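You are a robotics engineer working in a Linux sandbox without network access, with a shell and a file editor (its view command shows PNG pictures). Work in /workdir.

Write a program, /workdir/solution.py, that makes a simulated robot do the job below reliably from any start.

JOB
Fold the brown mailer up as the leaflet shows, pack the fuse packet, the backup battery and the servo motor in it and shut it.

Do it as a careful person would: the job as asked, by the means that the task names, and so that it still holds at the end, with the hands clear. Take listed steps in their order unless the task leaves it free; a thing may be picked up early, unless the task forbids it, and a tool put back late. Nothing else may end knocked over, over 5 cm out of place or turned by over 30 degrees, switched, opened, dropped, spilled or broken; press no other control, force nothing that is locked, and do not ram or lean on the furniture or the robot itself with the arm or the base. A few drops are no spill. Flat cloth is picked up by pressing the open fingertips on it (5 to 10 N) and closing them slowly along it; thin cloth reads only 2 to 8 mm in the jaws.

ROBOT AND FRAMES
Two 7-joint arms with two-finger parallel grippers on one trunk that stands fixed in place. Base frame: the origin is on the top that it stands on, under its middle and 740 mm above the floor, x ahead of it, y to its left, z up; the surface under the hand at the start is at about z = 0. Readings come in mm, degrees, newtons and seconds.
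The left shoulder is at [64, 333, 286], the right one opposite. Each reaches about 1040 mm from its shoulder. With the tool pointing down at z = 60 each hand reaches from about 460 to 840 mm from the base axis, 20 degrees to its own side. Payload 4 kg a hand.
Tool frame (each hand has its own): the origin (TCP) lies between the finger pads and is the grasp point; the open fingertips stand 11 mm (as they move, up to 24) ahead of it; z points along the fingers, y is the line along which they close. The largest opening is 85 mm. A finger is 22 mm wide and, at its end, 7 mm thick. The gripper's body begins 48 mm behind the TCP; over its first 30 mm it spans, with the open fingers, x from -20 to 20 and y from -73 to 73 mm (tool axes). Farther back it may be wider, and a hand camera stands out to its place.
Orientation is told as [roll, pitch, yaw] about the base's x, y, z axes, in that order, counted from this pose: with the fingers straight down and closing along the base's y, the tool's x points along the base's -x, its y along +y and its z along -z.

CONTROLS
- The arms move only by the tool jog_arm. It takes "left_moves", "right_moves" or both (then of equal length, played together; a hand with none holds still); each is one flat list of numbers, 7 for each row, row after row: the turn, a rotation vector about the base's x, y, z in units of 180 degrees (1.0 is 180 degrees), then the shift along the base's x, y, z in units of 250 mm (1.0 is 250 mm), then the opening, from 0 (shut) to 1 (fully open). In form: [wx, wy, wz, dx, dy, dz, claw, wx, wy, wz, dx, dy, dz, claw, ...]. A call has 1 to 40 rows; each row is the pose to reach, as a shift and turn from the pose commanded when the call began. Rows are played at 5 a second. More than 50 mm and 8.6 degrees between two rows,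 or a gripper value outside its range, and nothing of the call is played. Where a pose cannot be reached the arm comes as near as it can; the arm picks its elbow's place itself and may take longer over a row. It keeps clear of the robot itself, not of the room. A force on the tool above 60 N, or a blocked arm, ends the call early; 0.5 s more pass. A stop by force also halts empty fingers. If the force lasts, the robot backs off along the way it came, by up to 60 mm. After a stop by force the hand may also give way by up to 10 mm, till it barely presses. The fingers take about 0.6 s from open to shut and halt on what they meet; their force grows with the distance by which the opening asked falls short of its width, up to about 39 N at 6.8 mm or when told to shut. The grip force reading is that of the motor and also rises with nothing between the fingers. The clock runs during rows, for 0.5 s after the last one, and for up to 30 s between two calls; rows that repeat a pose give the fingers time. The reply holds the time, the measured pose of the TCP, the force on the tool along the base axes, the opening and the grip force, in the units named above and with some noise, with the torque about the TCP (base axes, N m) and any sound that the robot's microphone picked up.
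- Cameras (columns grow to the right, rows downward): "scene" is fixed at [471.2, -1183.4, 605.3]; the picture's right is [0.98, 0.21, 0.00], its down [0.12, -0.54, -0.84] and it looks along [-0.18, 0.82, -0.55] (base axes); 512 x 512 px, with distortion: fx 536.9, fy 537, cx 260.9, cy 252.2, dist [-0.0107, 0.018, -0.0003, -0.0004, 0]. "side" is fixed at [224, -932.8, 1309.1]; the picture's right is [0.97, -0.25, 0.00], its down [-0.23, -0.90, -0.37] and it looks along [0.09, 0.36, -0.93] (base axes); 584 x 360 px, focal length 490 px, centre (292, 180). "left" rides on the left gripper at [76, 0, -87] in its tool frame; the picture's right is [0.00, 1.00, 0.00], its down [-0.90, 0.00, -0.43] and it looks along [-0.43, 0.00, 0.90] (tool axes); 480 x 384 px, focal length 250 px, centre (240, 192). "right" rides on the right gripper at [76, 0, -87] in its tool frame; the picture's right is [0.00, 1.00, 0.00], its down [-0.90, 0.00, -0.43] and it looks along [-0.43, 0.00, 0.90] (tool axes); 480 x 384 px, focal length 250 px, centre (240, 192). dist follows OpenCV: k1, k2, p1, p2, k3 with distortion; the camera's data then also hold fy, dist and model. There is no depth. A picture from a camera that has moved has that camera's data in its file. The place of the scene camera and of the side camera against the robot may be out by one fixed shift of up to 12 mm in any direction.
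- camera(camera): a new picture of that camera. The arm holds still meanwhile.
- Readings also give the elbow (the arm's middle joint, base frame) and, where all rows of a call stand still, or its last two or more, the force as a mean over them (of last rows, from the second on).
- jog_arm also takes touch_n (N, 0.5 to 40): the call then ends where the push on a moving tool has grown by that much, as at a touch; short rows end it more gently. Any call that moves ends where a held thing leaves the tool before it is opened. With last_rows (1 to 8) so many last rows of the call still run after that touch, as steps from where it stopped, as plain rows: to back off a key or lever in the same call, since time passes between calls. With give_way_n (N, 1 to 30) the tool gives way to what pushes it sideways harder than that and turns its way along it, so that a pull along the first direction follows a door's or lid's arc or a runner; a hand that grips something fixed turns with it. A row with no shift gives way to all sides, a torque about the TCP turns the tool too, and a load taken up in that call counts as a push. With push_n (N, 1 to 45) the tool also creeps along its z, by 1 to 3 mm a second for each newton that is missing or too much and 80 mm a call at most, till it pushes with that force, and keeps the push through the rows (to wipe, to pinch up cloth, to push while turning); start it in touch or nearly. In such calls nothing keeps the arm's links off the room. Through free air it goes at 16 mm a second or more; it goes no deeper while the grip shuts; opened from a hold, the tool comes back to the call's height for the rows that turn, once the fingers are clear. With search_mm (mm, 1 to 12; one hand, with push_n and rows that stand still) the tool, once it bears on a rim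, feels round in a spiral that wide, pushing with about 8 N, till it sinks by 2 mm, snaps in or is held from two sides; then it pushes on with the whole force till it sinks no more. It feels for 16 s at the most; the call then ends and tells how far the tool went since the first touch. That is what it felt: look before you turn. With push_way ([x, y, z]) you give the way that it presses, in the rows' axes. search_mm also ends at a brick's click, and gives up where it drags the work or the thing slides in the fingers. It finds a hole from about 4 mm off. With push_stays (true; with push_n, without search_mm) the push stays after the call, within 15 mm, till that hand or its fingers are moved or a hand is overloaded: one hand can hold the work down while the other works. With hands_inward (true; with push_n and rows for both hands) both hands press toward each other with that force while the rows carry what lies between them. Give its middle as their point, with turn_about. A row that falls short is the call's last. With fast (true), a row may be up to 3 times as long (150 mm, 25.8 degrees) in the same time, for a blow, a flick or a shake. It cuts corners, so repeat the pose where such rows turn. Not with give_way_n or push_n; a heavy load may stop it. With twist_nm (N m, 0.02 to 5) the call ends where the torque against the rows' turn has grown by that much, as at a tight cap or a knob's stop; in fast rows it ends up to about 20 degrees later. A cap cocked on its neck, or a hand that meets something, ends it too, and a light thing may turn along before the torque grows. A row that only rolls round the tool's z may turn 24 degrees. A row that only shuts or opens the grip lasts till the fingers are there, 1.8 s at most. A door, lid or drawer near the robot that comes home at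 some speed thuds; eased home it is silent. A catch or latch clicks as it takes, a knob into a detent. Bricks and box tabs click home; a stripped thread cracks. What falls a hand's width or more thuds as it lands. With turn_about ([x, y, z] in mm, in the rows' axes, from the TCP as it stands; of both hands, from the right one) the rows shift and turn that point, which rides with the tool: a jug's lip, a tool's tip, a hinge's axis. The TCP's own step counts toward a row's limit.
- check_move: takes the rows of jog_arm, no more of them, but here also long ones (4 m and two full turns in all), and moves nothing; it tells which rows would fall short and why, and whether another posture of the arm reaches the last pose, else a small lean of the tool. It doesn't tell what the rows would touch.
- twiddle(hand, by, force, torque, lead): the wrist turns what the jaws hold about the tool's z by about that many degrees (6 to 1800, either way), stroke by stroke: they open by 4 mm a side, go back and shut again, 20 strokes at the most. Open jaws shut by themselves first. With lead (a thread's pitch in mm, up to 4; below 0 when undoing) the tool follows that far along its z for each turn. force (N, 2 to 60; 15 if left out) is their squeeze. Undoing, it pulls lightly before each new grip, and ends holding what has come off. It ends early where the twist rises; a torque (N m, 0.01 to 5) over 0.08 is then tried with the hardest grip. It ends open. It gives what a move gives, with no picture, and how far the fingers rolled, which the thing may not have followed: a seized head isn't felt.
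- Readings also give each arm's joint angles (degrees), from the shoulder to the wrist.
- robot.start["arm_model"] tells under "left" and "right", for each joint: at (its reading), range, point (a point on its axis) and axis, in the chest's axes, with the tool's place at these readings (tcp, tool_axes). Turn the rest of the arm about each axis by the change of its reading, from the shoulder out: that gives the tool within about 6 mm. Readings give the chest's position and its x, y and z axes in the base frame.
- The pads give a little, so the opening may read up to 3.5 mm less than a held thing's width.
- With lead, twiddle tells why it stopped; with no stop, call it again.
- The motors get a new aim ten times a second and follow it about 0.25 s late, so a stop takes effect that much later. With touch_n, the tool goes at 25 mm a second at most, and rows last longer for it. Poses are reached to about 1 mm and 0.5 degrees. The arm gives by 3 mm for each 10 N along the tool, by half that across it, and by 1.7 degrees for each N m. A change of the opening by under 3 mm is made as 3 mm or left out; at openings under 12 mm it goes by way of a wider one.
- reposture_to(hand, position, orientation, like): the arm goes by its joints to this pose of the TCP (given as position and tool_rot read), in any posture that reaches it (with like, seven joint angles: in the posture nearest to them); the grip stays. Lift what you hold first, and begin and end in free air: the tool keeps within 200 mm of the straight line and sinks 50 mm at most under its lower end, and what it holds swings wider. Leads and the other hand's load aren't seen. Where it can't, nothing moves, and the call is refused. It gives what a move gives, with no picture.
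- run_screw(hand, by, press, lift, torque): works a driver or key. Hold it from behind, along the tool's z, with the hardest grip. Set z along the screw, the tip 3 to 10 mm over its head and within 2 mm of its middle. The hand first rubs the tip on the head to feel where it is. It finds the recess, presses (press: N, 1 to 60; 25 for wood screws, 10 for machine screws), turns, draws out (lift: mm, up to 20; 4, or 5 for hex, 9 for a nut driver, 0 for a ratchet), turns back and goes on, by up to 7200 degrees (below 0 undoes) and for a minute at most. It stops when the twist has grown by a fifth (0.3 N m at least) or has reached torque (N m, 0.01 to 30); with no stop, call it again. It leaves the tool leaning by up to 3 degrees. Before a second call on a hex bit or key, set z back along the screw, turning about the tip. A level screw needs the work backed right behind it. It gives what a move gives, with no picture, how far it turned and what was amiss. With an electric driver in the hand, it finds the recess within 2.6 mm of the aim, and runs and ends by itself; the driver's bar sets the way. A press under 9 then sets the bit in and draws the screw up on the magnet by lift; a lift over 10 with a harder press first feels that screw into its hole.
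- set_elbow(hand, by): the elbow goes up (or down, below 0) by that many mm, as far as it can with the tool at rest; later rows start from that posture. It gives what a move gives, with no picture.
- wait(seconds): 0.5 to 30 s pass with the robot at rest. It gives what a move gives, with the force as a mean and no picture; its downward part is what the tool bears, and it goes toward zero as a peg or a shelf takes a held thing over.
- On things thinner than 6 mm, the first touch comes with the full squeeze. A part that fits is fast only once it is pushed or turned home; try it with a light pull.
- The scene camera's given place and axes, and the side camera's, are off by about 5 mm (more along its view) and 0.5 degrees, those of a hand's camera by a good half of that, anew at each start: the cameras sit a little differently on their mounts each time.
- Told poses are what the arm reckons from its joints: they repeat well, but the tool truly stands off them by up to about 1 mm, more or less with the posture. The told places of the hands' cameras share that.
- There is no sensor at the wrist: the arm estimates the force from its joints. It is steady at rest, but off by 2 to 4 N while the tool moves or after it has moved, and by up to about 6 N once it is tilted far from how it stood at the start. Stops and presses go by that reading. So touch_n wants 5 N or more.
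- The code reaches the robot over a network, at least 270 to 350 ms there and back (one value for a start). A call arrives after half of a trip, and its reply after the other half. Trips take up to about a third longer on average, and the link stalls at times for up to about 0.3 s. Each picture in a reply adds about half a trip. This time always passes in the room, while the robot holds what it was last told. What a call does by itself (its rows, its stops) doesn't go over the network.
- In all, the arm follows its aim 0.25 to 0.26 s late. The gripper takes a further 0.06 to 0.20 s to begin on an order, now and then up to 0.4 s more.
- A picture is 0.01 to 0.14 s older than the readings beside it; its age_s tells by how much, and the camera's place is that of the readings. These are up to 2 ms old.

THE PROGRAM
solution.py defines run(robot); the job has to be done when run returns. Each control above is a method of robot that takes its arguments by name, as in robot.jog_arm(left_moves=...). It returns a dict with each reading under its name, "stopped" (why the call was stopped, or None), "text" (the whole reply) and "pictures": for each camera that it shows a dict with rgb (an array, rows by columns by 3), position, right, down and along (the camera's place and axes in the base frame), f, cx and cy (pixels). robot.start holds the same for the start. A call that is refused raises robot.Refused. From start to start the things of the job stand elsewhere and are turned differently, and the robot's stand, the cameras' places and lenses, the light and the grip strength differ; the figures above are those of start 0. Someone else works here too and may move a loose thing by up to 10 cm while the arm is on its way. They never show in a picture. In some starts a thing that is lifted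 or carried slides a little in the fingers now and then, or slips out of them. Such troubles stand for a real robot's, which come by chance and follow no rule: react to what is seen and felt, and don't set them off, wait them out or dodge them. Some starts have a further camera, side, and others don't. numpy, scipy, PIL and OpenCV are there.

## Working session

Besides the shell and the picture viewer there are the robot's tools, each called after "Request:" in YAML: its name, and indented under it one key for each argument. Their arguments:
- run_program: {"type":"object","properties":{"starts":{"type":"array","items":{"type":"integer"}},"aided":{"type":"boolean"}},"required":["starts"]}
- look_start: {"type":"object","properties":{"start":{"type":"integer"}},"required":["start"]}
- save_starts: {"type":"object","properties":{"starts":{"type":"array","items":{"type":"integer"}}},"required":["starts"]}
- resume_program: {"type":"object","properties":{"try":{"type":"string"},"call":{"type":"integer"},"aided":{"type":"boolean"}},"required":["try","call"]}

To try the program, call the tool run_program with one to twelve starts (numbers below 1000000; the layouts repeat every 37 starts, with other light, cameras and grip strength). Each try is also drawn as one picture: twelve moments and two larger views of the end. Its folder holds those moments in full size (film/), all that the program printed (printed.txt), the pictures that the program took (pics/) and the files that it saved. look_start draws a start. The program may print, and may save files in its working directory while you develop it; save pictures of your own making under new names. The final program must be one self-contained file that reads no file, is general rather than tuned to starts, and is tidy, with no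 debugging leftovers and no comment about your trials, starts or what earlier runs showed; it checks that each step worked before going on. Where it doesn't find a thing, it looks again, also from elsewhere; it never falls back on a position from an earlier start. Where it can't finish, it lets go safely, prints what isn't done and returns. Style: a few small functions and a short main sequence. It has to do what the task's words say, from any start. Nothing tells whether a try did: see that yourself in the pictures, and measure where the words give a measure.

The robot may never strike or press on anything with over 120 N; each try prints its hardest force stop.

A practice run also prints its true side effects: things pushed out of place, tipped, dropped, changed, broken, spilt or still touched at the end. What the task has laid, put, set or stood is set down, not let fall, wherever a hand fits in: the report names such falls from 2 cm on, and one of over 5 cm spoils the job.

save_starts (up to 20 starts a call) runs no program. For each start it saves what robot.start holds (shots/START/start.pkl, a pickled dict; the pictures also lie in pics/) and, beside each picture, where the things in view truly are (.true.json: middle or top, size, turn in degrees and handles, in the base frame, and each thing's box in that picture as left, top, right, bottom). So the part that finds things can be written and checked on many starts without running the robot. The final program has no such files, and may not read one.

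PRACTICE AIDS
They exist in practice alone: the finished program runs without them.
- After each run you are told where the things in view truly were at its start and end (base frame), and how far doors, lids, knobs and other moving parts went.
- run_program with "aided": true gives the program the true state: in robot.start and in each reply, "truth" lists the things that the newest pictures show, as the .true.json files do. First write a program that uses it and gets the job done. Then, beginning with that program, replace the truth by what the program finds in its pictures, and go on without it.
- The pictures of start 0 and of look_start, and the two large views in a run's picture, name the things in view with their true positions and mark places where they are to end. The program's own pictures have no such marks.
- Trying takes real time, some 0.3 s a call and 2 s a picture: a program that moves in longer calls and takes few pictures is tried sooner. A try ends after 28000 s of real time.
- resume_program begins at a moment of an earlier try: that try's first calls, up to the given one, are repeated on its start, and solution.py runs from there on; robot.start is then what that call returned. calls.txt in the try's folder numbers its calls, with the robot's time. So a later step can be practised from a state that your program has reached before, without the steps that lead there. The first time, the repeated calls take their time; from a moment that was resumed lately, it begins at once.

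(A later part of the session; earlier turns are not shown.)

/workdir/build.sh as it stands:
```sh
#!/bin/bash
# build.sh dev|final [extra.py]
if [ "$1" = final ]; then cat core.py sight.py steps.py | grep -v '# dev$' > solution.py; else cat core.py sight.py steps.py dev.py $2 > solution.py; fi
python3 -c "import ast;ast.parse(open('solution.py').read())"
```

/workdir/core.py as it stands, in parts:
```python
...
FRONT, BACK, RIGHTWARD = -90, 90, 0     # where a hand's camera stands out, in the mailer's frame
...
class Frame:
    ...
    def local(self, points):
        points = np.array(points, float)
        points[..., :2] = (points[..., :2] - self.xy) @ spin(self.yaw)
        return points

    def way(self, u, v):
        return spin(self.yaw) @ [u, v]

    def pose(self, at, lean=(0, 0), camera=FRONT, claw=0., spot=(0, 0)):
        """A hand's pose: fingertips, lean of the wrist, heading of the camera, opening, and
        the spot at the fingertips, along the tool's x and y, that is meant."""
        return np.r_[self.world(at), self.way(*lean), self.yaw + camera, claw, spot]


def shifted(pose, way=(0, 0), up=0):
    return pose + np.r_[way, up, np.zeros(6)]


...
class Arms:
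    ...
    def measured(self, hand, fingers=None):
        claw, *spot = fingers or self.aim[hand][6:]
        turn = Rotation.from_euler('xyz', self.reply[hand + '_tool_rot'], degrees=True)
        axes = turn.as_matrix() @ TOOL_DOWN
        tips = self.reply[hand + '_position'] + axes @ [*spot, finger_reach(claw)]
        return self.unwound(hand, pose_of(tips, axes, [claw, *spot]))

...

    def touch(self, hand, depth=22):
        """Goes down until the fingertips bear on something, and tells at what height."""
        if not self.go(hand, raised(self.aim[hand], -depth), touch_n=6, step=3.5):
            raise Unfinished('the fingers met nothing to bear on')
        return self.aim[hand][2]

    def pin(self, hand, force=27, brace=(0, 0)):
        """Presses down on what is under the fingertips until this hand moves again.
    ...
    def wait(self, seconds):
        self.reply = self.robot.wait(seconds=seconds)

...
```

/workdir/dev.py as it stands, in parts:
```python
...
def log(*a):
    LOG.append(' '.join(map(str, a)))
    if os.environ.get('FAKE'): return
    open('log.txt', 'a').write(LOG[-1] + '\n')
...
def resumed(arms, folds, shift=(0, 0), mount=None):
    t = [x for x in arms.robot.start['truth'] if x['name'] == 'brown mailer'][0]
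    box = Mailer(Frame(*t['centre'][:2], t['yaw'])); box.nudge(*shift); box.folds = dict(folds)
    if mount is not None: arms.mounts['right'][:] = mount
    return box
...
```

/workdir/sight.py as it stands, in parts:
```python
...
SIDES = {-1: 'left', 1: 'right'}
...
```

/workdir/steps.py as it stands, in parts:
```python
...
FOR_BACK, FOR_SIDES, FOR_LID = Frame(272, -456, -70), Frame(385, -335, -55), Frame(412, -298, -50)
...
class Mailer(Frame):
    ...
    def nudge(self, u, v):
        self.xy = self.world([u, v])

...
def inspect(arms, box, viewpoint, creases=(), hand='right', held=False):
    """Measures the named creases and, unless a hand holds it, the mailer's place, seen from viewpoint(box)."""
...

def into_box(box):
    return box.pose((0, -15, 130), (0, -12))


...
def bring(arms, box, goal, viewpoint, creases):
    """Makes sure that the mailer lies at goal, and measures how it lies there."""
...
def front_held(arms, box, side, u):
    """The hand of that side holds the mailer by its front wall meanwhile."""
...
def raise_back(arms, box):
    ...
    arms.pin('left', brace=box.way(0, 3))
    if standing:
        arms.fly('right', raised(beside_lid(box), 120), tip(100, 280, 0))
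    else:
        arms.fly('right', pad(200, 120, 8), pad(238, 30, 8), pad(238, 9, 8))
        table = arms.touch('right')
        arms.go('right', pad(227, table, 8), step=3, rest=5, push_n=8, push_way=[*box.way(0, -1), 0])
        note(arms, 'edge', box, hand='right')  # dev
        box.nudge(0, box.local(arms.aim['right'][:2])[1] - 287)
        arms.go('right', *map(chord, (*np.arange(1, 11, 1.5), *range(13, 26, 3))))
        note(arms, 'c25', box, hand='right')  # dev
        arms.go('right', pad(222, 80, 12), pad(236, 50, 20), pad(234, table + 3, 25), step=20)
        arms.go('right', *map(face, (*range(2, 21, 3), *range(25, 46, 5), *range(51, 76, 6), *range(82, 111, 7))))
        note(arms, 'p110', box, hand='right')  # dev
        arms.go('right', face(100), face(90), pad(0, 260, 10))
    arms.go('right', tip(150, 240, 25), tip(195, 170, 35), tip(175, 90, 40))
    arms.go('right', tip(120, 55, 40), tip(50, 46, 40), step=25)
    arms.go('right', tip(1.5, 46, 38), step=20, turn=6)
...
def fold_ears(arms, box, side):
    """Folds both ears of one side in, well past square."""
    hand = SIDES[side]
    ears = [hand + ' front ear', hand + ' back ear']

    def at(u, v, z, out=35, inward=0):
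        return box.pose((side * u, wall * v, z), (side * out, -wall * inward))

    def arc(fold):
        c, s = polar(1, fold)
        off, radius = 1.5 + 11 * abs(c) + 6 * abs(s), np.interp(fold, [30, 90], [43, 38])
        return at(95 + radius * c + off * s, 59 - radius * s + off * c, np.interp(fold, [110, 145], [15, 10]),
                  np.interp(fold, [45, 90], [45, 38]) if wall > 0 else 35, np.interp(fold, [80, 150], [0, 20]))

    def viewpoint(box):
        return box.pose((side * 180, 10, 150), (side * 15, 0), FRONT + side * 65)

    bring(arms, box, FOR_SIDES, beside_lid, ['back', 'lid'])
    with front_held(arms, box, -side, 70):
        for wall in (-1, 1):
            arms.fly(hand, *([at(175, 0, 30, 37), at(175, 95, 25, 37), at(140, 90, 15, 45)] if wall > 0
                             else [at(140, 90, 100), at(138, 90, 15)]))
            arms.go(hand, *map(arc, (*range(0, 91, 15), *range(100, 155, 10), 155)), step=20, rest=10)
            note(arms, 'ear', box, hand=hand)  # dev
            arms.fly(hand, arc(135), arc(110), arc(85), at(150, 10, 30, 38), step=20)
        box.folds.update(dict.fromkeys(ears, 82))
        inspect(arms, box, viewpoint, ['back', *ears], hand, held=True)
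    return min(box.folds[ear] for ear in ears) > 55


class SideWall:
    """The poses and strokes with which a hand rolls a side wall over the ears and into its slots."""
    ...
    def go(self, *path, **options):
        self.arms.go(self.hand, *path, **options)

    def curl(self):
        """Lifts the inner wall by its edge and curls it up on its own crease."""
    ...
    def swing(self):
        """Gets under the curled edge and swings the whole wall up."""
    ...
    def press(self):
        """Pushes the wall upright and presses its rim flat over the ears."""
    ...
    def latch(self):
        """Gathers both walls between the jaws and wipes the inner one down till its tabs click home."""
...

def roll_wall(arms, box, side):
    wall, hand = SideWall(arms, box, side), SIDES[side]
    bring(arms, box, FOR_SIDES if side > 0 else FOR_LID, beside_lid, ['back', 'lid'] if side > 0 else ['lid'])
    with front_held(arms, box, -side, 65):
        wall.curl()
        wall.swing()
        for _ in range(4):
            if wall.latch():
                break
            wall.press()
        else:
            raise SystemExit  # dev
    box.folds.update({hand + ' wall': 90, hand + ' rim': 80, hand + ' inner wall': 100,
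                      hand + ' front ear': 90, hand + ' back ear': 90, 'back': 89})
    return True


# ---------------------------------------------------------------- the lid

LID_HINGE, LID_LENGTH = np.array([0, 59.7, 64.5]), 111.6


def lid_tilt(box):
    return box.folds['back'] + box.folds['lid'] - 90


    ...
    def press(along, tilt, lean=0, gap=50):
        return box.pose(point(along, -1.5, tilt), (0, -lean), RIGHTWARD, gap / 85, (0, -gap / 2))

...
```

```bash
cd /workdir && cut -c1-230 runs/054_start33/log.txt | head -50; sed -n 335,360p steps.py
```

```text
#9 t20 survey err[ 2.5 -1.5  0.6] share=0.95 mount=[-0.  -0.2 -0.   2.3  1.5 -6.3  0. ] | 
#9 t20 locate err[2.9 1.4 1. ] name=fuse packet score=0.71
#9 t20 locate err[-1.6 -4.9  0. ] name=backup battery score=0.65
#9 t20 locate err[-13.3   1.7   4. ] name=servo motor score=0.66
#11 t29 inspect err[ 2.1 -1.   0.7] share=0.84 | 
   #17 jog_arm ['stopped in row 5 (left hand): the force on the tool passed its limit at 60 N (the readings are from after the stop); the commanded pose is now the measured one']
#17 t47 TROUBLE what=raising the front wall why=a hand was held up (stopped in row 5 (left hand): the force on the tool passed its limit at 60 N (the readings are from after the stop); the commanded pose is now the measured one) |
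#23 t64 AGAIN what=raising the front wall | 
#25 t66 inspect err[ 2.4 -0.7  0.4] share=0.79 | 
#31 t84 edge err[3.5 2.1 1.4]  |  | r [  73 -117    0] F[  5 -16   1] gap 0.0 J3 21
#32 t88 lifted err[3.5 2.1 1.4]  | front=45 | r [ 72 -98  45] F[  4 -10   4] gap 0.0 J3 32
#35 t106 over err[ 4.4 -0.9  1.4]  | front=139 LFE=-8 RFE=-8
#39 t117 inspect err[ 1.9 -2.   0.5] share=0.88 front=80.29 | front=82
#41 t119 inspect err[ 1.8 -2.   0.5] share=0.86 front=80.3 | front=82
#43 t123 pinch gap=2.7 | front=89
#48 t129 inspect err[ 1.7 -1.8  0.6] share=0.87 front=80.31 | front=82
#54 t145 edge err[ 2.6 -2.2  0.6]  | front=82 | r [-39 285   2] F[2 8 0] gap 52.5 J3 3
#55 t149 c25 err[ 2.3 -1.1 -0.4]  | back=2 front=82 lid=28 tuck=10 | r [-39 258  96] F[ 4 10  3] gap 52.8 J3 4
#57 t156 p110 err[ 2.1 -4.3 -0.4]  | back=97 front=82 lid=23 tuck=3 | r [-41 -24 185] F[ 0  2 -1] gap 51.6 J3 20
#63 t180 over err[ 2.7 -5.6 -1.4]  | back=148 front=80 LBE=-28 lid=8 RBE=-28
#68 t192 inspect err[ 1.5  0.5 -0.1] share=0.71 back=86.52 lid=13.49 | LBE=-13 lid=10
#70 t195 inspect err[ 1.2  0.7 -0.2] share=0.68 back=86.52 lid=13.42 | LBE=-13 lid=10
#72 t199 pinch gap=2.7 | back=86 front=90 lid=10 RBE=-13
#77 t206 inspect err[ 0.9 -1.9  0.8] share=0.71 back=83.03 lid=12.16 | lid=10 RBE=-13
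#79 t211 pinch gap=2.7 | back=83 front=90 lid=10 RBE=-13
#81 t220 ear err[1.8 1.1 0.8]  | back=79 front=89 LBE=-13 LFE=151 | l [-67 -30  10] F[-1  3 -1] gap 0.0 J3 25
#84 t230 ear err[ 2.4  1.9 -0.2]  | back=83 front=89 LBE=144 LFE=84 | l [-67  29  10] F[-2 -1  0] gap 0.0 J3 38
#87 t236 inspect err[2.  1.  0.3] share=0.72 back=79.82 left front ear=82.0 left back ear=82.0 | back=82 front=89 LBE=80 lid=10 RBE=-13
#90 t241 inspect err[-0.2 -0.  -0.7] share=0.52 back=79.65 lid=13.17 | LBE=80 LFE=80 lid=10 RBE=-13
#92 t249 pinch gap=2.7 | back=81 front=90 LBE=80 LFE=80 lid=10
#94 t259 ear err[-1.6 -0.2 -0.7]  | back=79 front=90 LBE=80 LFE=80 RBE=-13 RFE=150 | r [ 66 -30  11] F[3 0 0] gap 0.0 J3 39
#97 t269 ear err[-2.6  1.7  0.3]  | back=83 front=90 LBE=80 LFE=80 RBE=145 RFE=84 | r [67 30 10] F[ 2 -2  0] gap 0.0 J3 27
#100 t274 inspect err[ 0.   0.4 -0. ] share=0.8 back=79.72 right front ear=82.0 right back ear=82.0 | back=82 front=90 LBE=80 LFE=80 lid=10 RBE=80
#103 t280 inspect err[-1.1  0.3 -0.1] share=0.61 back=82.31 lid=9.24 | LBE=80 LFE=80 lid=10 RBE=80 RFE=82
#105 t284 pinch gap=2.7 | back=82 front=89 LBE=80 LFE=80 lid=10 RFE=82
#108 t293 edge err[-6.9  0.9 -0.1]  | back=81 front=90 LBE=80 LFE=80 RBE=80 RFE=82 | r [224 -18   2] F[ 8  0 -1] gap 51.9 J3 37
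#110 t298 curl err[-3.5  2.1 -0.1]  | front=90 LBE=80 LFE=80 RBE=80 RFE=82 RIW=93 RWT=12 | r [156 -18  53] F[1 1 0] gap 51.6 J3 41
#112 t307 swing err[-3.5  2.1 -0.1]  | front=90 LBE=80 LFE=80 RBE=84 RFE=88 RIW=75 ROW=69 RWT=11 | r [ 98 -19  77] F[ 2 -1  1] gap 0.0 J3 41
#115 t319 press err[-4.1  1.3 -0.1]  | front=90 LBE=80 LFE=80 RBE=99 RFE=89 RIW=97 ROW=81 RWT=18 | r [ 85 -18  69] F[ 3 -5 32] gap 0.0 J3 26
#116 t324 rest err[-2.7  1.5 -0.1]  | front=89 LBE=80 LFE=80 RBE=80 RFE=85 RIW=56 ROW=44 RWT=7
#118 t331 E err[-2.7  1.5 -0.1]  | back=82 front=90 LBE=80 LFE=80 RBE=90 RFE=90 RIW=131 ROW=90 RWT=15 | r [ 85 -19  34] F[-1 -1  1] gap 34.8 J3 41
#121 t338 latched err[-0.5  1.1 -0.1] tilt 1 clicks=0 | back=82 front=90 LBE=80 LFE=80 RBE=90 RFE=90 RIW=118 ROW=90 RWT=62 | r [ 95 -18   9] F[ 0  1 -6] gap 9.3 J3 37
    return box.folds['front'] > 68


def raise_back(arms, box):
    """The left hand holds the left wall down. The right one lifts the far edge of the tuck, swings
    back wall and lid up as one, and then folds the back wall's crease well past upright."""
    def pad(out, z, lean):
        return box.pose((-40, 57.5 + out, z), (0, lean), RIGHTWARD, .6, (0, -25.5))

    def tip(out, z, lean):
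        return box.pose((-20, 57.5 + out, z), (0, lean), RIGHTWARD, 0, (0, 6))

    def chord(fold):
        return pad(*polar(np.interp(fold, [0, 10, 25], [225, 224, 219]), fold) + [0, table], 8)

    def face(fold):
        lean, (out, z) = np.interp(fold, [60, 110], [25, 0]), polar(226, fold)
        return pad(*[out, z] - polar(min(26, (z - table - 3) / np.cos(np.radians(lean))), 90 - lean), lean)

    def arc(fold):
        return tip(*polar(46, fold) + [1.5, 2], np.interp(fold, [110, 160], [30, 5]))

    standing = box.folds.get('back', 0) > 30
    bring(arms, box, FOR_BACK, beside_lid if standing else over_base, ['front'])
    hold, near = box.pose((-140, 0, 20), (-35, 0), RIGHTWARD), box.pose((-250, 10, 70), (-35, 0), RIGHTWARD)
    arms.fly('left', near, raised(hold, 20), hold)
```

```bash
cd /workdir; sed -n 1,60p runs/054_start33/calls.txt | cut -c1-200
```

```text
1 7.7 s jog_arm
2 9.3 s reposture_to
3 11.0 s reposture_to
4 12.1 s jog_arm
5 12.5 s camera
6 16.3 s jog_arm
7 16.6 s camera
8 20.3 s jog_arm
9 20.7 s camera
10 29.0 s jog_arm
11 29.4 s camera
12 34.1 s jog_arm
13 38.6 s jog_arm
14 40.7 s jog_arm
15 43.2 s jog_arm
16 45.1 s jog_arm
17 46.8 s jog_arm
18 48.3 s jog_arm
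19 51.6 s jog_arm
20 55.1 s jog_arm
21 56.6 s jog_arm
22 59.9 s jog_arm
23 64.1 s jog_arm
24 65.8 s jog_arm
25 66.2 s camera
26 70.8 s jog_arm
27 75.3 s jog_arm
28 77.5 s jog_arm
29 80.0 s jog_arm
30 81.8 s jog_arm
31 84.5 s jog_arm
32 88.5 s jog_arm
33 90.2 s jog_arm
34 94.8 s jog_arm
35 105.8 s wait
36 108.5 s jog_arm
37 113.7 s jog_arm
38 117.2 s jog_arm
39 117.6 s camera
40 119.1 s jog_arm
41 119.5 s camera
42 121.9 s jog_arm
43 123.4 s jog_arm
44 124.9 s jog_arm
45 126.5 s jog_arm
46 127.8 s jog_arm
47 129.1 s jog_arm
48 129.5 s camera
49 132.4 s jog_arm
50 134.6 s jog_arm
51 136.9 s jog_arm
52 140.4 s jog_arm
53 142.4 s jog_arm
54 145.1 s jog_arm
55 148.6 s jog_arm
56 150.9 s jog_arm
57 156.2 s jog_arm
58 157.9 s jog_arm
59 161.1 s jog_arm
60 163.1 s jog_arm
```

```bash
cd /workdir && cat > x2.py <<'EOF'
def do_job(arms):
    box = resumed(arms, {}, shift=(-2.1, 1))
    def show(t):
        r = arms.reply
        log(t, 'L', box.local(arms.measured('left')[:3]).round(1), np.round(r['left_ft_force'], 1), np.round(r['left_joint angles']), 'R', box.local(arms.measured('right')[:3]).round(1), np.round(r['right_ft_force'], 1), r['stopped'])
    inward = box.way(0, 1)
    show('start')
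    arms.pin('left', brace=-7 * inward); show('pinned')
    arms.wait(.5); show('w')
    table = arms.touch('right'); show('touch')
    for k in range(3):
        arms.wait(.5); show('w')
    e = arms.aim['right']
    try:
        arms.go('right', shifted(e, 11 * inward), step=3, rest=5, push_n=17, push_way=[*inward, 0])
    except Unfinished as x: log(x)
    show('push')
    for k in range(3):
        arms.wait(.5); show('w')
    raise SystemExit
EOF
./build.sh dev x2.py
```

```text
(no output)
```

Request:
resume_program:
  try: "runs/054_start33"
  call: 13
  aided: true

```text
start 33: the program ran to its end; ended at 58 s after 11 calls; force stops 0; side effects: spares mailer is still touched; spares mailer front is still touched; picture: runs/056_start33/film.png
truly, at the start (base frame, mm): brown mailer middle [318.0, -444.0, 2.0], turned -69.0 degrees; fuse packet middle [503.0, -657.0, 9.0], turned -113.0 degrees; brown mailer inside top [322.0, -442.0, 3.0], turned -69.0 degrees; backup battery middle [641.0, -555.0, 9.0], turned -105.0 degrees; servo motor middle [449.0, -722.0, 9.0], turned 118.0 degrees; leaflet middle [607.0, -165.0, 133.0], turned -42.0 degrees; brown mailer right back ear middle [443.0, -526.0, 2.0], turned to 0.0 degrees (shut 90.0, open 0.0); brown mailer right lid wing middle [523.0, -485.0, 2.0], turned to 0.0 degrees (shut 90.0, open 0.0); brown mailer right outer wall middle [364.0, -565.0, 2.0], turned to -0.0 degrees (shut 90.0, open 0.0); brown mailer back wall middle [402.0, -412.0, 2.0], turned to -0.0 degrees (shut 90.0, open 0.0); brown mailer right wall top middle [376.0, -598.0, 2.0], turned to 0.0 degrees (shut 90.0, open 0.0); brown mailer lid middle [484.0, -382.0, 2.0], turned to -0.0 degrees (shut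 90.0, open 0.0); brown mailer right inner wall middle [388.0, -630.0, 2.0], turned to 0.0 degrees (shut 90.0, open 0.0); brown mailer right front ear middle [278.0, -587.0, 2.0], turned to -0.0 degrees (shut 90.0, open 0.0); brown mailer tuck flap middle [562.0, -352.0, 2.0], turned to -0.0 degrees (shut 90.0, open 0.0); brown mailer front wall middle [235.0, -475.0, 2.0], turned to 0.0 degrees (shut 90.0, open 0.0)
truly, at the end (base frame, mm): brown mailer middle [322.0, -445.0, 2.0], turned -68.0 degrees; fuse packet middle [503.0, -657.0, 9.0], turned -113.0 degrees; brown mailer inside top [326.0, -443.0, 3.0], turned -68.0 degrees; backup battery middle [641.0, -555.0, 9.0], turned -105.0 degrees; servo motor middle [449.0, -722.0, 9.0], turned 118.0 degrees; brown mailer back wall middle [405.0, -412.0, 2.0], turned to 0.1 degrees (shut 90.0, open 0.0); brown mailer right front ear middle [286.0, -589.0, 2.0], turned to 0.1 degrees (shut 90.0, open 0.0); brown mailer front wall middle [240.0, -478.0, 2.0], turned to -0.0 degrees (shut 90.0, open 0.0); brown mailer right back ear middle [449.0, -524.0, 2.0], turned to 0.2 degrees (shut 90.0, open 0.0); brown mailer right outer wall middle [371.0, -566.0, 2.0], turned to 0.1 degrees (shut 90.0, open 0.0); brown mailer left back ear middle [359.0, -300.0, 2.0], turned to 0.0 degrees (shut 90.0, open 0.0); brown mailer left outer wall middle [274.0, -324.0, 2.0], turned to 0.6 degrees (shut 90.0, open 0.0); brown mailer lid middle [486.0, -379.0, 2.0], turned to -0.1 degrees (shut 90.0, open 0.0); brown mailer right wall top middle [384.0, -598.0, 2.0], turned to -0.0 degrees (shut 90.0, open 0.0); brown mailer right lid wing middle [528.0, -481.0, 2.0], turned to 0.0 degrees (shut 90.0, open 0.0); brown mailer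 left wall top middle [261.0, -292.0, 2.0], turned to -0.0 degrees (shut 90.0, open 0.0)
truly, parts that move: brown mailer right back ear turns from 90 (shut) to 0 (open) degrees: 0 at the start, 0 to 0.2 on the way, 0.2 at the end; brown mailer right lid wing turns from 90 (shut) to 0 (open) degrees: 0 at the start, 0 to 0 on the way, 0 at the end; brown mailer right outer wall turns from 90 (shut) to 0 (open) degrees: -0 at the start, -0 to 0.1 on the way, 0.1 at the end; brown mailer back wall turns from 90 (shut) to 0 (open) degrees: -0 at the start, -0 to 0.1 on the way, 0.1 at the end; brown mailer right wall top turns from 90 (shut) to 0 (open) degrees: 0 at the start, 0 to 0 on the way, -0 at the end; brown mailer lid turns from 90 (shut) to 0 (open) degrees: -0 at the start, -0.1 to -0 on the way, -0.1 at the end; brown mailer right inner wall turns from 90 (shut) to 0 (open) degrees: 0 at the start, 0 to 0 on the way, 0 at the end; brown mailer right front ear turns from 90 (shut) to 0 (open) degrees: -0 at the start, -0 to 0.1 on the way, 0.1 at the end
```

```bash
cd /workdir && cut -c1-260 runs/056_start33/log.txt
```

```text
start L [25.7 35.  16.1] [-0.4  2.  -1.1] [ 70.  66.   5.  57. -14.  23. -77.] R [  68.  -138.3    8.8] [ 0.7 -0.9  0.1] None
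pinned L [26.2 34.6  4.1] [ 3.9  9.9 27.2] [ 70.  66.   5.  60. -15.  18. -76.] R [  68.  -138.2    9.3] [ 0.7 -0.9  0.1] None
w L [26.3 34.5  4.1] [ 3.8  9.8 27.4] [ 70.  66.   5.  60. -15.  18. -76.] R [  68.1 -138.2    9.3] [ 0.6 -0.9  0.2] None
touch L [26.3 34.4  4.1] [ 3.7  9.5 27.2] [ 70.  66.   5.  60. -15.  18. -76.] R [  68.3 -137.9    0.1] [ 1.  -0.4  1.1] stopped in row 5 (right hand): the force on the tool changed by as much as was asked; the commanded pose now lies on the row's line, as far
w L [26.3 34.4  4.1] [ 3.7  9.8 27. ] [ 71.  66.   5.  60. -15.  18. -76.] R [  68.4 -137.9    0.2] [ 1.  -0.4  1.1] None
w L [26.4 34.4  4.1] [ 3.7  9.7 27.2] [ 71.  66.   5.  60. -15.  18. -76.] R [  68.4 -137.9    0.2] [ 1.  -0.4  1.1] None
w L [26.5 34.3  4.1] [ 3.8  9.4 27.2] [ 71.  66.   5.  60. -15.  18. -76.] R [  68.4 -137.9    0.2] [ 1.1 -0.3  1. ] None
push L [27.4 35.5  4.1] [ 5.   8.3 26.6] [ 71.  66.   5.  60. -15.  18. -76.] R [  71.7 -127.9    0.4] [-13.7 -11.6   2. ] None
w L [27.5 35.5  4.1] [ 5.1  8.3 26.4] [ 71.  66.   5.  60. -15.  18. -76.] R [  71.7 -127.9    0.4] [-13.6 -11.7   2.1] None
w L [27.5 35.5  4.1] [ 5.1  8.3 26.5] [ 71.  66.   5.  60. -15.  18. -76.] R [  71.7 -127.8    0.4] [-13.6 -11.5   1.9] None
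w L [27.5 35.6  4.1] [ 5.3  8.  26.4] [ 71.  66.   5.  60. -15.  18. -76.] R [  71.7 -127.7    0.3] [-13.5 -11.6   1.8] None
```

```bash
cd /workdir && python3 - <<'EOF'
s = open('steps.py').read()
old = s[s.index("def roll_wall(arms, box, side):"):s.index("# ---------------------------------------------------------------- the lid")]
new = '''def roll_wall(arms, box, side):
    """Raises a side wall and locks its inner wall in the slots."""
    wall, hand = SideWall(arms, box, side), SIDES[side]
    creases = outer, rim, inner = [f'{hand} {part}' for part in ('wall', 'rim', 'inner wall')]
    bring(arms, box, FOR_SIDES if side > 0 else FOR_LID, beside_lid, ['back', 'lid'] if side > 0 else ['lid'])
    with front_held(arms, box, -side, 65):
        if box.folds.get(outer, 0) < 25:
            if box.folds.get(inner, 0) < 30:
                wall.curl()
            wall.swing()
            box.folds.update(zip(creases, (50, 30, 70)))
            locked = wall.latch()
        else:
            locked = False
        for _ in range(2):
            if not locked:
                wall.press()
                locked = wall.latch()
        if locked:
            box.folds.update({outer: 90, rim: 80, inner: 100, hand + ' front ear': 90, hand + ' back ear': 90, 'back': 89})
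        inspect(arms, box, lambda box: beside_wall(box, side), [outer] if locked else [outer, inner], hand, held=True)
    return box.folds[outer] > 75


'''
s = s.replace(old, new)
s = s.replace('''    def viewpoint(box):
        return box.pose((side * 180, 10, 150), (side * 15, 0), FRONT + side * 65)

''', '')
s = s.replace("inspect(arms, box, viewpoint, ['back', *ears], hand, held=True)", "inspect(arms, box, lambda box: beside_wall(box, side), ['back', *ears], hand, held=True)")
s = s.replace('''def into_box(box):''', '''def beside_wall(box, side):
    return box.pose((side * 180, 10, 150), (side * 15, 0), FRONT + side * 65)


def into_box(box):''')
s = s.replace("        box.nudge(0, box.local(arms.aim['right'][:2])[1] - 287)\n", "        box.nudge(0, np.clip(box.local(arms.aim['right'][:2])[1] - 287, -4, 4))\n")
open('steps.py', 'w').write(s)
c = open('core.py').read()
c = c.replace("def touch(self, hand, depth=22)", "def touch(self, hand, depth=26)")
open('core.py', 'w').write(c)
EOF
./build.sh dev && nproc && cat allfake.py && timeout 550 python3 allfake.py 2>&1 | tail -45 | cut -c1-200
```

```text
2
"""offline reach check of the whole program, with seeing replaced by the truth"""
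import sys, os; os.environ['FAKE']='1'
import fake, tab, numpy as np, solution as S
class V: pass
def go(s, verbose):
    f=fake.Fake(s, verbose); T=tab.truth(s); m=T['brown mailer']; F=lambda t:S.Frame(*t['centre'][:2],t['yaw'])
    places={n:F(T[n]) for n in S.THINGS}; print('==',s,m['centre'][:2],m['yaw'])
    S.View=lambda *a:V(); S.search=lambda v,b,*a:b if isinstance(b,S.Mailer) else F(m); S.fit=lambda v,b,folds,*a,**k:(b,folds,1); S.scan=lambda v,b,folds,c:folds[c]
    seen=[]; S.find_thing=lambda v,n,xy,*a,**k:(seen.append(n) or seen.count(n)-1,S.Frame(*xy,0)) if k else (1,places[n])
    if not hasattr(S,'fs'): S.fs=S.free_spot
    def fs(n,p): places[n]=S.fs(n,p); return places[n]
    S.free_spot=fs
    def note(arms,tag,*a,**k):
        f.tag=tag
        if tag=='gripped': f.gap=S.THINGS[k['name']][1]
        if tag=='pinch': f.gap=3
        if tag=='latched': arms.clicks+=1
        if tag in('TROUBLE','AGAIN'): print(tag,k)
    S.note=note; S.Arms.gap=lambda self,h:getattr(f,'gap',85)
    S.Arms.touch=lambda self,h,depth=22:(self.go(h,S.raised(self.aim[h],-min(depth,max(0,self.aim[h][2]-(66 if self.aim[h][2]>60 else 0))))),self.aim[h][2])[1]
    S.run(f); print('   t',round(f.t))
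for s in (map(int,[a for a in sys.argv[1:] if a!='v']) if sys.argv[1:] else range(37)): go(s,'v' in sys.argv)
   t 624
== 15 [276.0, -401.0] -35.0
   t 607
== 16 [234.0, -447.0] -56.0
   t 624
== 17 [399.0, -441.0] 44.0
   t 585
== 18 [350.0, -473.0] -28.0
   t 615
== 19 [269.0, -439.0] -44.0
   t 608
== 20 [237.0, -415.0] -39.0
   t 607
== 21 [245.0, -422.0] -63.0
   t 617
== 22 [256.0, -378.0] -34.0
   t 623
== 23 [223.0, -398.0] -44.0
   t 627
== 24 [335.0, -355.0] 25.0
   t 613
== 25 [328.0, -403.0] 15.0
   t 611
== 26 [321.0, -451.0] -46.0
   t 613
== 27 [250.0, -416.0] -73.0
   t 620
== 28 [250.0, -396.0] -22.0
   t 622
== 29 [288.0, -367.0] -17.0
   t 616
== 30 [275.0, -420.0] -44.0
   t 607
== 31 [228.0, -396.0] -50.0
   t 621
== 32 [275.0, -456.0] -42.0
   t 596
== 33 [318.0, -444.0] -69.0
   t 560
== 34 [260.0, -393.0] -45.0
   t 628
== 35 [311.0, -368.0] 79.0
   t 600
== 36 [311.0, -337.0] 26.0
   t 584
```

Request:
run_program:
  starts: [9,33,0,17]
  aided: true

```text
start 9: the program ran to its end; ended at 304 s after 128 calls; force stops 0; side effects: screen cloth was pushed out of place; picture: runs/057_start9/film.png
truly, at the start (base frame, mm): brown mailer middle [307.0, -325.0, 2.0], turned 74.0 degrees; fuse packet middle [594.0, -437.0, 9.0], turned -83.0 degrees; brown mailer inside top [303.0, -324.0, 3.0], turned 74.0 degrees; backup battery middle [504.0, -503.0, 9.0], turned -132.0 degrees; servo motor middle [550.0, -596.0, 9.0], turned -3.0 degrees; leaflet middle [593.0, -135.0, 133.0], turned -45.0 degrees; brown mailer left front ear middle [358.0, -465.0, 2.0], turned to 0.0 degrees (shut 90.0, open 0.0); brown mailer front wall middle [392.0, -350.0, 2.0], turned to 0.0 degrees (shut 90.0, open 0.0); brown mailer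 left outer wall middle [271.0, -450.0, 2.0], turned to -0.0 degrees (shut 90.0, open 0.0); brown mailer left wall top middle [262.0, -484.0, 2.0], turned to 0.0 degrees (shut 90.0, open 0.0); brown mailer left inner wall middle [253.0, -517.0, 2.0], turned to 0.0 degrees (shut 90.0, open 0.0); brown mailer right inner wall middle [361.0, -134.0, 2.0], turned to 0.0 degrees (shut 90.0, open 0.0); brown mailer right front ear middle [424.0, -233.0, 2.0], turned to 0.0 degrees (shut 90.0, open 0.0); brown mailer right wall top middle [352.0, -167.0, 2.0], turned to 0.0 degrees (shut 90.0, open 0.0); brown mailer left back ear middle [190.0, -417.0, 2.0], turned to -0.0 degrees (shut 90.0, open 0.0); brown mailer back wall middle [221.0, -301.0, 2.0], turned to 0.1 degrees (shut 90.0, open 0.0)
truly, at the end (base frame, mm): brown mailer middle [271.0, -456.0, 2.0], turned -70.0 degrees; fuse packet middle [645.0, -486.0, 9.0], turned -135.0 degrees; brown mailer inside top [274.0, -454.0, 3.0], turned -70.0 degrees; backup battery middle [488.0, -643.0, 9.0], turned -135.0 degrees; servo motor middle [550.0, -596.0, 9.0], turned -3.0 degrees; pink cloth middle [146.0, -24.0, 16.0], its own corners [[89.0, -79.0, 1.0], [165.0, -55.0, 1.0], [229.0, 74.0, 1.0], [116.0, 60.0, 6.0]], 26% lying open; brown mailer right back ear middle [395.0, -538.0, 2.0], turned to 1.1 degrees (shut 90.0, open 0.0); brown mailer right front ear middle [255.0, -590.0, 31.0], turned to -0.6 degrees (shut 90.0, open 0.0); brown mailer back wall middle [354.0, -425.0, 2.0], turned to 0.0 degrees (shut 90.0, open 0.0); brown mailer front wall middle [213.0, -477.0, 33.0], turned to 83.5 degrees (shut 90.0, open 0.0); brown mailer right outer wall middle [316.0, -578.0, 2.0], turned to 0.2 degrees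 (shut 90.0, open 0.0); brown mailer right lid wing middle [475.0, -497.0, 2.0], turned to 1.2 degrees (shut 90.0, open 0.0); brown mailer right wall top middle [328.0, -610.0, 2.0], turned to 0.2 degrees (shut 90.0, open 0.0); brown mailer lid middle [436.0, -394.0, 2.0], turned to 0.1 degrees (shut 90.0, open 0.0); brown mailer right inner wall middle [340.0, -642.0, 2.0], turned to 0.0 degrees (shut 90.0, open 0.0); brown mailer left inner wall middle [201.0, -269.0, 2.0], turned to 0.0 degrees (shut 90.0, open 0.0)
truly, parts that move: brown mailer left front ear turns from 90 (shut) to 0 (open) degrees: 0 at the start, -12.6 to 0 on the way, -0.6 at the end; brown mailer front wall turns from 90 (shut) to 0 (open) degrees: 0 at the start, 0 to 141 on the way, 83.5 at the end; brown mailer left outer wall turns from 90 (shut) to 0 (open) degrees: -0 at the start, -0.1 to 0.1 on the way, -0 at the end; brown mailer left wall top turns from 90 (shut) to 0 (open) degrees: 0 at the start, 0 to 1.2 on the way, 1.2 at the end; brown mailer left inner wall turns from 90 (shut) to 0 (open) degrees: 0 at the start, 0 to 0 on the way, 0 at the end; brown mailer right inner wall turns from 90 (shut) to 0 (open) degrees: 0 at the start, 0 to 0 on the way, 0 at the end; brown mailer right front ear turns from 90 (shut) to 0 (open) degrees: 0 at the start, -0.7 to 0 on the way, -0.6 at the end; brown mailer right wall top turns from 90 (shut) to 0 (open) degrees: 0 at the start, 0 to 0.3 on the way, 0.2 at the end
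Not done: raising the back wall, and what follows (the mailer does not look as it should)

start 33: the program ran to its end; ended at 1095 s after 416 calls; force stops 0; side effects: none; picture: runs/057_start33/film.png
truly, at the start (base frame, mm): brown mailer middle [318.0, -444.0, 2.0], turned -69.0 degrees; fuse packet middle [503.0, -657.0, 9.0], turned -113.0 degrees; brown mailer inside top [322.0, -442.0, 3.0], turned -69.0 degrees; backup battery middle [641.0, -555.0, 9.0], turned -105.0 degrees; servo motor middle [449.0, -722.0, 9.0], turned 118.0 degrees; leaflet middle [607.0, -165.0, 133.0], turned -42.0 degrees; brown mailer right back ear middle [443.0, -526.0, 2.0], turned to 0.0 degrees (shut 90.0, open 0.0); brown mailer right lid wing middle [523.0, -485.0, 2.0], turned to 0.0 degrees (shut 90.0, open 0.0); brown mailer right outer wall middle [364.0, -565.0, 2.0], turned to -0.0 degrees (shut 90.0, open 0.0); brown mailer back wall middle [402.0, -412.0, 2.0], turned to -0.0 degrees (shut 90.0, open 0.0); brown mailer right wall top middle [376.0, -598.0, 2.0], turned to 0.0 degrees (shut 90.0, open 0.0); brown mailer lid middle [484.0, -382.0, 2.0], turned to -0.0 degrees (shut 90.0, open 0.0); brown mailer right inner wall middle [388.0, -630.0, 2.0], turned to 0.0 degrees (shut 90.0, open 0.0); brown mailer right front ear middle [278.0, -587.0, 2.0], turned to -0.0 degrees (shut 90.0, open 0.0); brown mailer tuck flap middle [562.0, -352.0, 2.0], turned to -0.0 degrees (shut 90.0, open 0.0); brown mailer front wall middle [235.0, -475.0, 2.0], turned to 0.0 degrees (shut 90.0, open 0.0)
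truly, at the end (base frame, mm): brown mailer middle [400.0, -324.0, 2.0], turned -58.0 degrees; fuse packet middle [363.0, -267.0, 12.0], turned -149.0 degrees; brown mailer inside top [404.0, -321.0, 3.0], turned -58.0 degrees; backup battery middle [433.0, -380.0, 12.0], turned -151.0 degrees; servo motor middle [383.0, -316.0, 12.0], turned 31.0 degrees; brown mailer right wall top middle [450.0, -405.0, 65.0], turned to 88.4 degrees (shut 90.0, open 0.0); pink cloth middle [181.0, -59.0, 17.0], its own corners [[122.0, -114.0, 1.0], [200.0, -96.0, 1.0], [264.0, 38.0, 1.0], [152.0, 24.0, 6.0]], 26% lying open; brown mailer right lid wing middle [442.0, -397.0, 51.0], turned to 95.8 degrees (shut 90.0, open 0.0); brown mailer tuck flap middle [354.0, -352.0, 55.0], turned to 98.6 degrees (shut 90.0, open 0.0); brown mailer lid middle [401.0, -323.0, 74.0], turned to 79.3 degrees (shut 90.0, open 0.0); brown mailer right outer wall middle [452.0, -407.0, 33.0], turned to 89.6 degrees (shut 90.0, open 0.0); brown mailer right inner wall middle [448.0, -401.0, 34.0], turned to 90.9 degrees (shut 90.0, open 0.0); brown mailer front wall middle [351.0, -354.0, 33.0], turned to 89.4 degrees (shut 90.0, open 0.0); brown mailer right back ear middle [477.0, -388.0, 31.0], turned to 89.5 degrees (shut 90.0, open 0.0); brown mailer left wall top middle [350.0, -243.0, 65.0], turned to 89.2 degrees (shut 90.0, open 0.0); blue cloth middle [24.0, -187.0, 23.0], its own corners [[24.0, -181.0, 1.0], [75.0, -227.0, 1.0], [113.0, -222.0, 3.0], [-37.0, -138.0, 16.0]], 18% lying open
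truly, parts that move: brown mailer right back ear turns from 90 (shut) to 0 (open) degrees: 0 at the start, -27.8 to 143 on the way, 89.5 at the end; brown mailer right lid wing turns from 90 (shut) to 0 (open) degrees: 0 at the start, -0.2 to 169 on the way, 95.8 at the end; brown mailer right outer wall turns from 90 (shut) to 0 (open) degrees: -0 at the start, -0 to 90.9 on the way, 89.6 at the end; brown mailer back wall turns from 90 (shut) to 0 (open) degrees: -0 at the start, -0 to 148 on the way, 91.2 at the end; brown mailer right wall top turns from 90 (shut) to 0 (open) degrees: 0 at the start, 0 to 93.4 on the way, 88.4 at the end; brown mailer lid turns from 90 (shut) to 0 (open) degrees: -0 at the start, -0 to 79.6 on the way, 79.3 at the end; brown mailer right inner wall turns from 90 (shut) to 0 (open) degrees: 0 at the start, 0 to 130.7 on the way, 90.9 at the end; brown mailer right front ear turns from 90 (shut) to 0 (open) degrees: -0 at the start, -9.2 to 150.5 on the way, 89.5 at the end

start 0: the program crashed; ended at 402 s after 150 calls; force stops 1, the hardest at 66 N; side effects: spares mailer right side is still touched; spares mailer right roll is still touched; spares mailer right inner is still touched; picture: runs/057_start0/film.png
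truly, at the start (base frame, mm): brown mailer middle [321.0, -348.0, 2.0], turned 25.0 degrees; fuse packet middle [529.0, -576.0, 9.0], turned 109.0 degrees; brown mailer inside top [319.0, -344.0, 3.0], turned 25.0 degrees; backup battery middle [571.0, -485.0, 9.0], turned -31.0 degrees; servo motor middle [368.0, -654.0, 9.0], turned 173.0 degrees; brown mailer right lid wing middle [346.0, -141.0, 2.0], turned to 0.0 degrees (shut 90.0, open 0.0); leaflet middle [593.0, -135.0, 133.0], turned -45.0 degrees; brown mailer right back ear middle [393.0, -217.0, 2.0], turned to 0.0 degrees (shut 90.0, open 0.0); brown mailer tuck flap middle [211.0, -112.0, 2.0], turned to -0.0 degrees (shut 90.0, open 0.0); brown mailer lid middle [246.0, -188.0, 2.0], turned to -0.0 degrees (shut 90.0, open 0.0); brown mailer front wall middle [359.0, -428.0, 2.0], turned to 0.0 degrees (shut 90.0, open 0.0); brown mailer left front ear middle [249.0, -478.0, 2.0], turned to -0.0 degrees (shut 90.0, open 0.0); pink cloth middle [146.0, -24.0, 17.0], its own corners [[87.0, -79.0, 1.0], [165.0, -61.0, 1.0], [229.0, 74.0, 1.0], [116.0, 59.0, 6.0]], 26% lying open; brown mailer back wall middle [283.0, -267.0, 2.0], turned to -0.0 degrees (shut 90.0, open 0.0); brown mailer right front ear middle [467.0, -376.0, 2.0], turned to -0.0 degrees (shut 90.0, open 0.0); brown mailer right wall top middle [470.0, -278.0, 2.0], turned to 0.0 degrees (shut 90.0, open 0.0)
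truly, at the end (base frame, mm): brown mailer middle [378.0, -326.0, 2.0], turned -53.0 degrees; fuse packet middle [541.0, -591.0, 9.0], turned 46.0 degrees; brown mailer inside top [381.0, -323.0, 3.0], turned -53.0 degrees; backup battery middle [608.0, -524.0, 9.0], turned -136.0 degrees; servo motor middle [411.0, -718.0, 9.0], turned 46.0 degrees; brown mailer right wall top middle [444.0, -413.0, 67.0], turned to 4.0 degrees (shut 90.0, open 0.0); brown mailer right front ear middle [408.0, -423.0, 34.0], turned to 88.1 degrees (shut 90.0, open 0.0); brown mailer right inner wall middle [426.0, -389.0, 63.0], turned to 108.6 degrees (shut 90.0, open 0.0); brown mailer right outer wall middle [441.0, -408.0, 33.0], turned to 80.4 degrees (shut 90.0, open 0.0); brown mailer right back ear middle [456.0, -359.0, 31.0], turned to 146.8 degrees (shut 90.0, open 0.0); brown mailer right lid wing middle [485.0, -383.0, 121.0], turned to 0.2 degrees (shut 90.0, open 0.0); brown mailer front wall middle [330.0, -362.0, 33.0], turned to 85.6 degrees (shut 90.0, open 0.0); brown mailer left lid wing middle [352.0, -207.0, 121.0], turned to -0.2 degrees (shut 90.0, open 0.0); brown mailer left front ear middle [291.0, -268.0, 34.0], turned to 82.6 degrees (shut 90.0, open 0.0); brown mailer back wall middle [423.0, -292.0, 33.0], turned to 92.1 degrees (shut 90.0, open 0.0); brown mailer lid middle [419.0, -295.0, 120.0], turned to 2.7 degrees (shut 90.0, open 0.0)
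truly, parts that move: brown mailer right lid wing turns from 90 (shut) to 0 (open) degrees: 0 at the start, 0 to 1.3 on the way, 0.2 at the end; brown mailer right back ear turns from 90 (shut) to 0 (open) degrees: 0 at the start, -28.6 to 152.3 on the way, 146.8 at the end; brown mailer tuck flap turns from 90 (shut) to 0 (open) degrees: -0 at the start, -0 to 10.3 on the way, 1.1 at the end; brown mailer lid turns from 90 (shut) to 0 (open) degrees: -0 at the start, -0.1 to 26.8 on the way, 2.7 at the end; brown mailer front wall turns from 90 (shut) to 0 (open) degrees: 0 at the start, 0 to 141.8 on the way, 85.6 at the end; brown mailer left front ear turns from 90 (shut) to 0 (open) degrees: -0 at the start, -14.4 to 151.2 on the way, 82.6 at the end; brown mailer back wall turns from 90 (shut) to 0 (open) degrees: -0 at the start, -0 to 148.4 on the way, 92.1 at the end; brown mailer right front ear turns from 90 (shut) to 0 (open) degrees: -0 at the start, -14.4 to 150.2 on the way, 88.1 at the end
Not done: a hand was held up (out of reach)
Traceback (most recent call last):
  File "solution.py", line 1112, in run
    clear_hands(arms)
    ~~~~~~~~~~~^^^^^^
  File "solution.py", line 1068, in clear_hands
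    arms.fly(hand, at_least(pose, 280), step=25)
    ~~~~~~~~^^^^^^^^^^^^^^^^^^^^^^^^^^^^^^^^^^^^
  File "solution.py", line 186, in fly
    self.travel({hand: path}, **options)
    ~~~~~~~~~~~^^^^^^^^^^^^^^^^^^^^^^^^^
  File "solution.py", line 181, in travel
    self.move(paths, **options)
    ~~~~~~~~~^^^^^^^^^^^^^^^^^^
  File "solution.py", line 173, in move
    raise Unfinished(f'a hand was held up ({stopped})')
<run_path>.Unfinished: a hand was held up (out of reach)

start 17: the program ran to its end; ended at 662 s after 246 calls; force stops 0; side effects: none; picture: runs/057_start17/film.png
truly, at the start (base frame, mm): brown mailer middle [399.0, -441.0, 2.0], turned 44.0 degrees; fuse packet middle [547.0, -599.0, 9.0], turned -3.0 degrees; brown mailer inside top [396.0, -438.0, 3.0], turned 44.0 degrees; backup battery middle [648.0, -528.0, 9.0], turned 83.0 degrees; servo motor middle [577.0, -487.0, 9.0], turned 109.0 degrees; leaflet middle [547.0, -81.0, 133.0], turned -44.0 degrees; brown mailer front wall middle [461.0, -504.0, 2.0], turned to 0.0 degrees (shut 90.0, open 0.0); brown mailer left front ear middle [374.0, -588.0, 2.0], turned to -0.0 degrees (shut 90.0, open 0.0); brown mailer left outer wall middle [306.0, -532.0, 2.0], turned to -0.0 degrees (shut 90.0, open 0.0); brown mailer right front ear middle [546.0, -419.0, 2.0], turned to -0.0 degrees (shut 90.0, open 0.0); brown mailer left wall top middle [281.0, -556.0, 2.0], turned to -0.0 degrees (shut 90.0, open 0.0); brown mailer left inner wall middle [257.0, -580.0, 2.0], turned to -0.0 degrees (shut 90.0, open 0.0); model arm hand middle [820.0, -682.0, 270.0], turned to -0.0 degrees (shut -15.0, open 90.0); brown mailer right outer wall middle [492.0, -350.0, 2.0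], turned to -0.0 degrees (shut 90.0, open 0.0); model arm forearm middle [820.0, -670.0, 213.0], turned to -0.0 degrees (shut -15.0, open 95.0); brown mailer back wall middle [337.0, -377.0, 2.0], turned to -0.0 degrees (shut 90.0, open 0.0)
truly, at the end (base frame, mm): brown mailer middle [377.0, -337.0, 2.0], turned -54.0 degrees; fuse packet middle [547.0, -599.0, 9.0], turned -3.0 degrees; brown mailer inside top [380.0, -335.0, 3.0], turned -54.0 degrees; backup battery middle [648.0, -528.0, 9.0], turned 83.0 degrees; servo motor middle [469.0, -661.0, 9.0], turned 45.0 degrees; brown mailer tuck flap middle [415.0, -310.0, 202.0], turned to 12.1 degrees (shut 90.0, open 0.0); brown mailer right lid wing middle [490.0, -391.0, 121.0], turned to -0.6 degrees (shut 90.0, open 0.0); brown mailer right wall top middle [433.0, -414.0, 66.0], turned to 73.1 degrees (shut 90.0, open 0.0); brown mailer lid middle [425.0, -302.0, 120.0], turned to 9.9 degrees (shut 90.0, open 0.0); pink cloth middle [146.0, -24.0, 17.0], its own corners [[87.0, -79.0, 1.0], [165.0, -61.0, 1.0], [229.0, 74.0, 1.0], [116.0, 59.0, 6.0]], 26% lying open; brown mailer left lid wing middle [360.0, -213.0, 121.0], turned to -0.3 degrees (shut 90.0, open 0.0); brown mailer right front ear middle [407.0, -433.0, 32.0], turned to 89.5 degrees (shut 90.0, open 0.0); brown mailer right inner wall middle [431.0, -411.0, 36.0], turned to 106.0 degrees (shut 90.0, open 0.0); brown mailer right outer wall middle [435.0, -416.0, 33.0], turned to 89.8 degrees (shut 90.0, open 0.0); brown mailer right back ear middle [462.0, -393.0, 34.0], turned to 89.5 degrees (shut 90.0, open 0.0); brown mailer front wall middle [331.0, -371.0, 33.0], turned to 89.3 degrees (shut 90.0, open 0.0)
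truly, parts that move: brown mailer front wall turns from 90 (shut) to 0 (open) degrees: 0 at the start, 0 to 140.4 on the way, 89.3 at the end; brown mailer left front ear turns from 90 (shut) to 0 (open) degrees: -0 at the start, -11.3 to 150.2 on the way, 80.3 at the end; brown mailer left outer wall turns from 90 (shut) to 0 (open) degrees: -0 at the start, -0.1 to 5.9 on the way, 0.4 at the end; brown mailer right front ear turns from 90 (shut) to 0 (open) degrees: -0 at the start, -0.8 to 150.1 on the way, 89.5 at the end; brown mailer left wall top turns from 90 (shut) to 0 (open) degrees: -0 at the start, -0 to 1.2 on the way, 0.6 at the end; brown mailer left inner wall turns from 90 (shut) to 0 (open) degrees: -0 at the start, -0 to -0 on the way, -0 at the end; model arm hand turns from -15 (shut) to 90 (open) degrees: -0 at the start, -0 to -0 on the way, -0 at the end; brown mailer right outer wall turns from 90 (shut) to 0 (open) degrees: -0 at the start, -0 to 91.2 on the way, 89.8 at the end
Not done: locking the right wall, and what follows (it would not stay)
```

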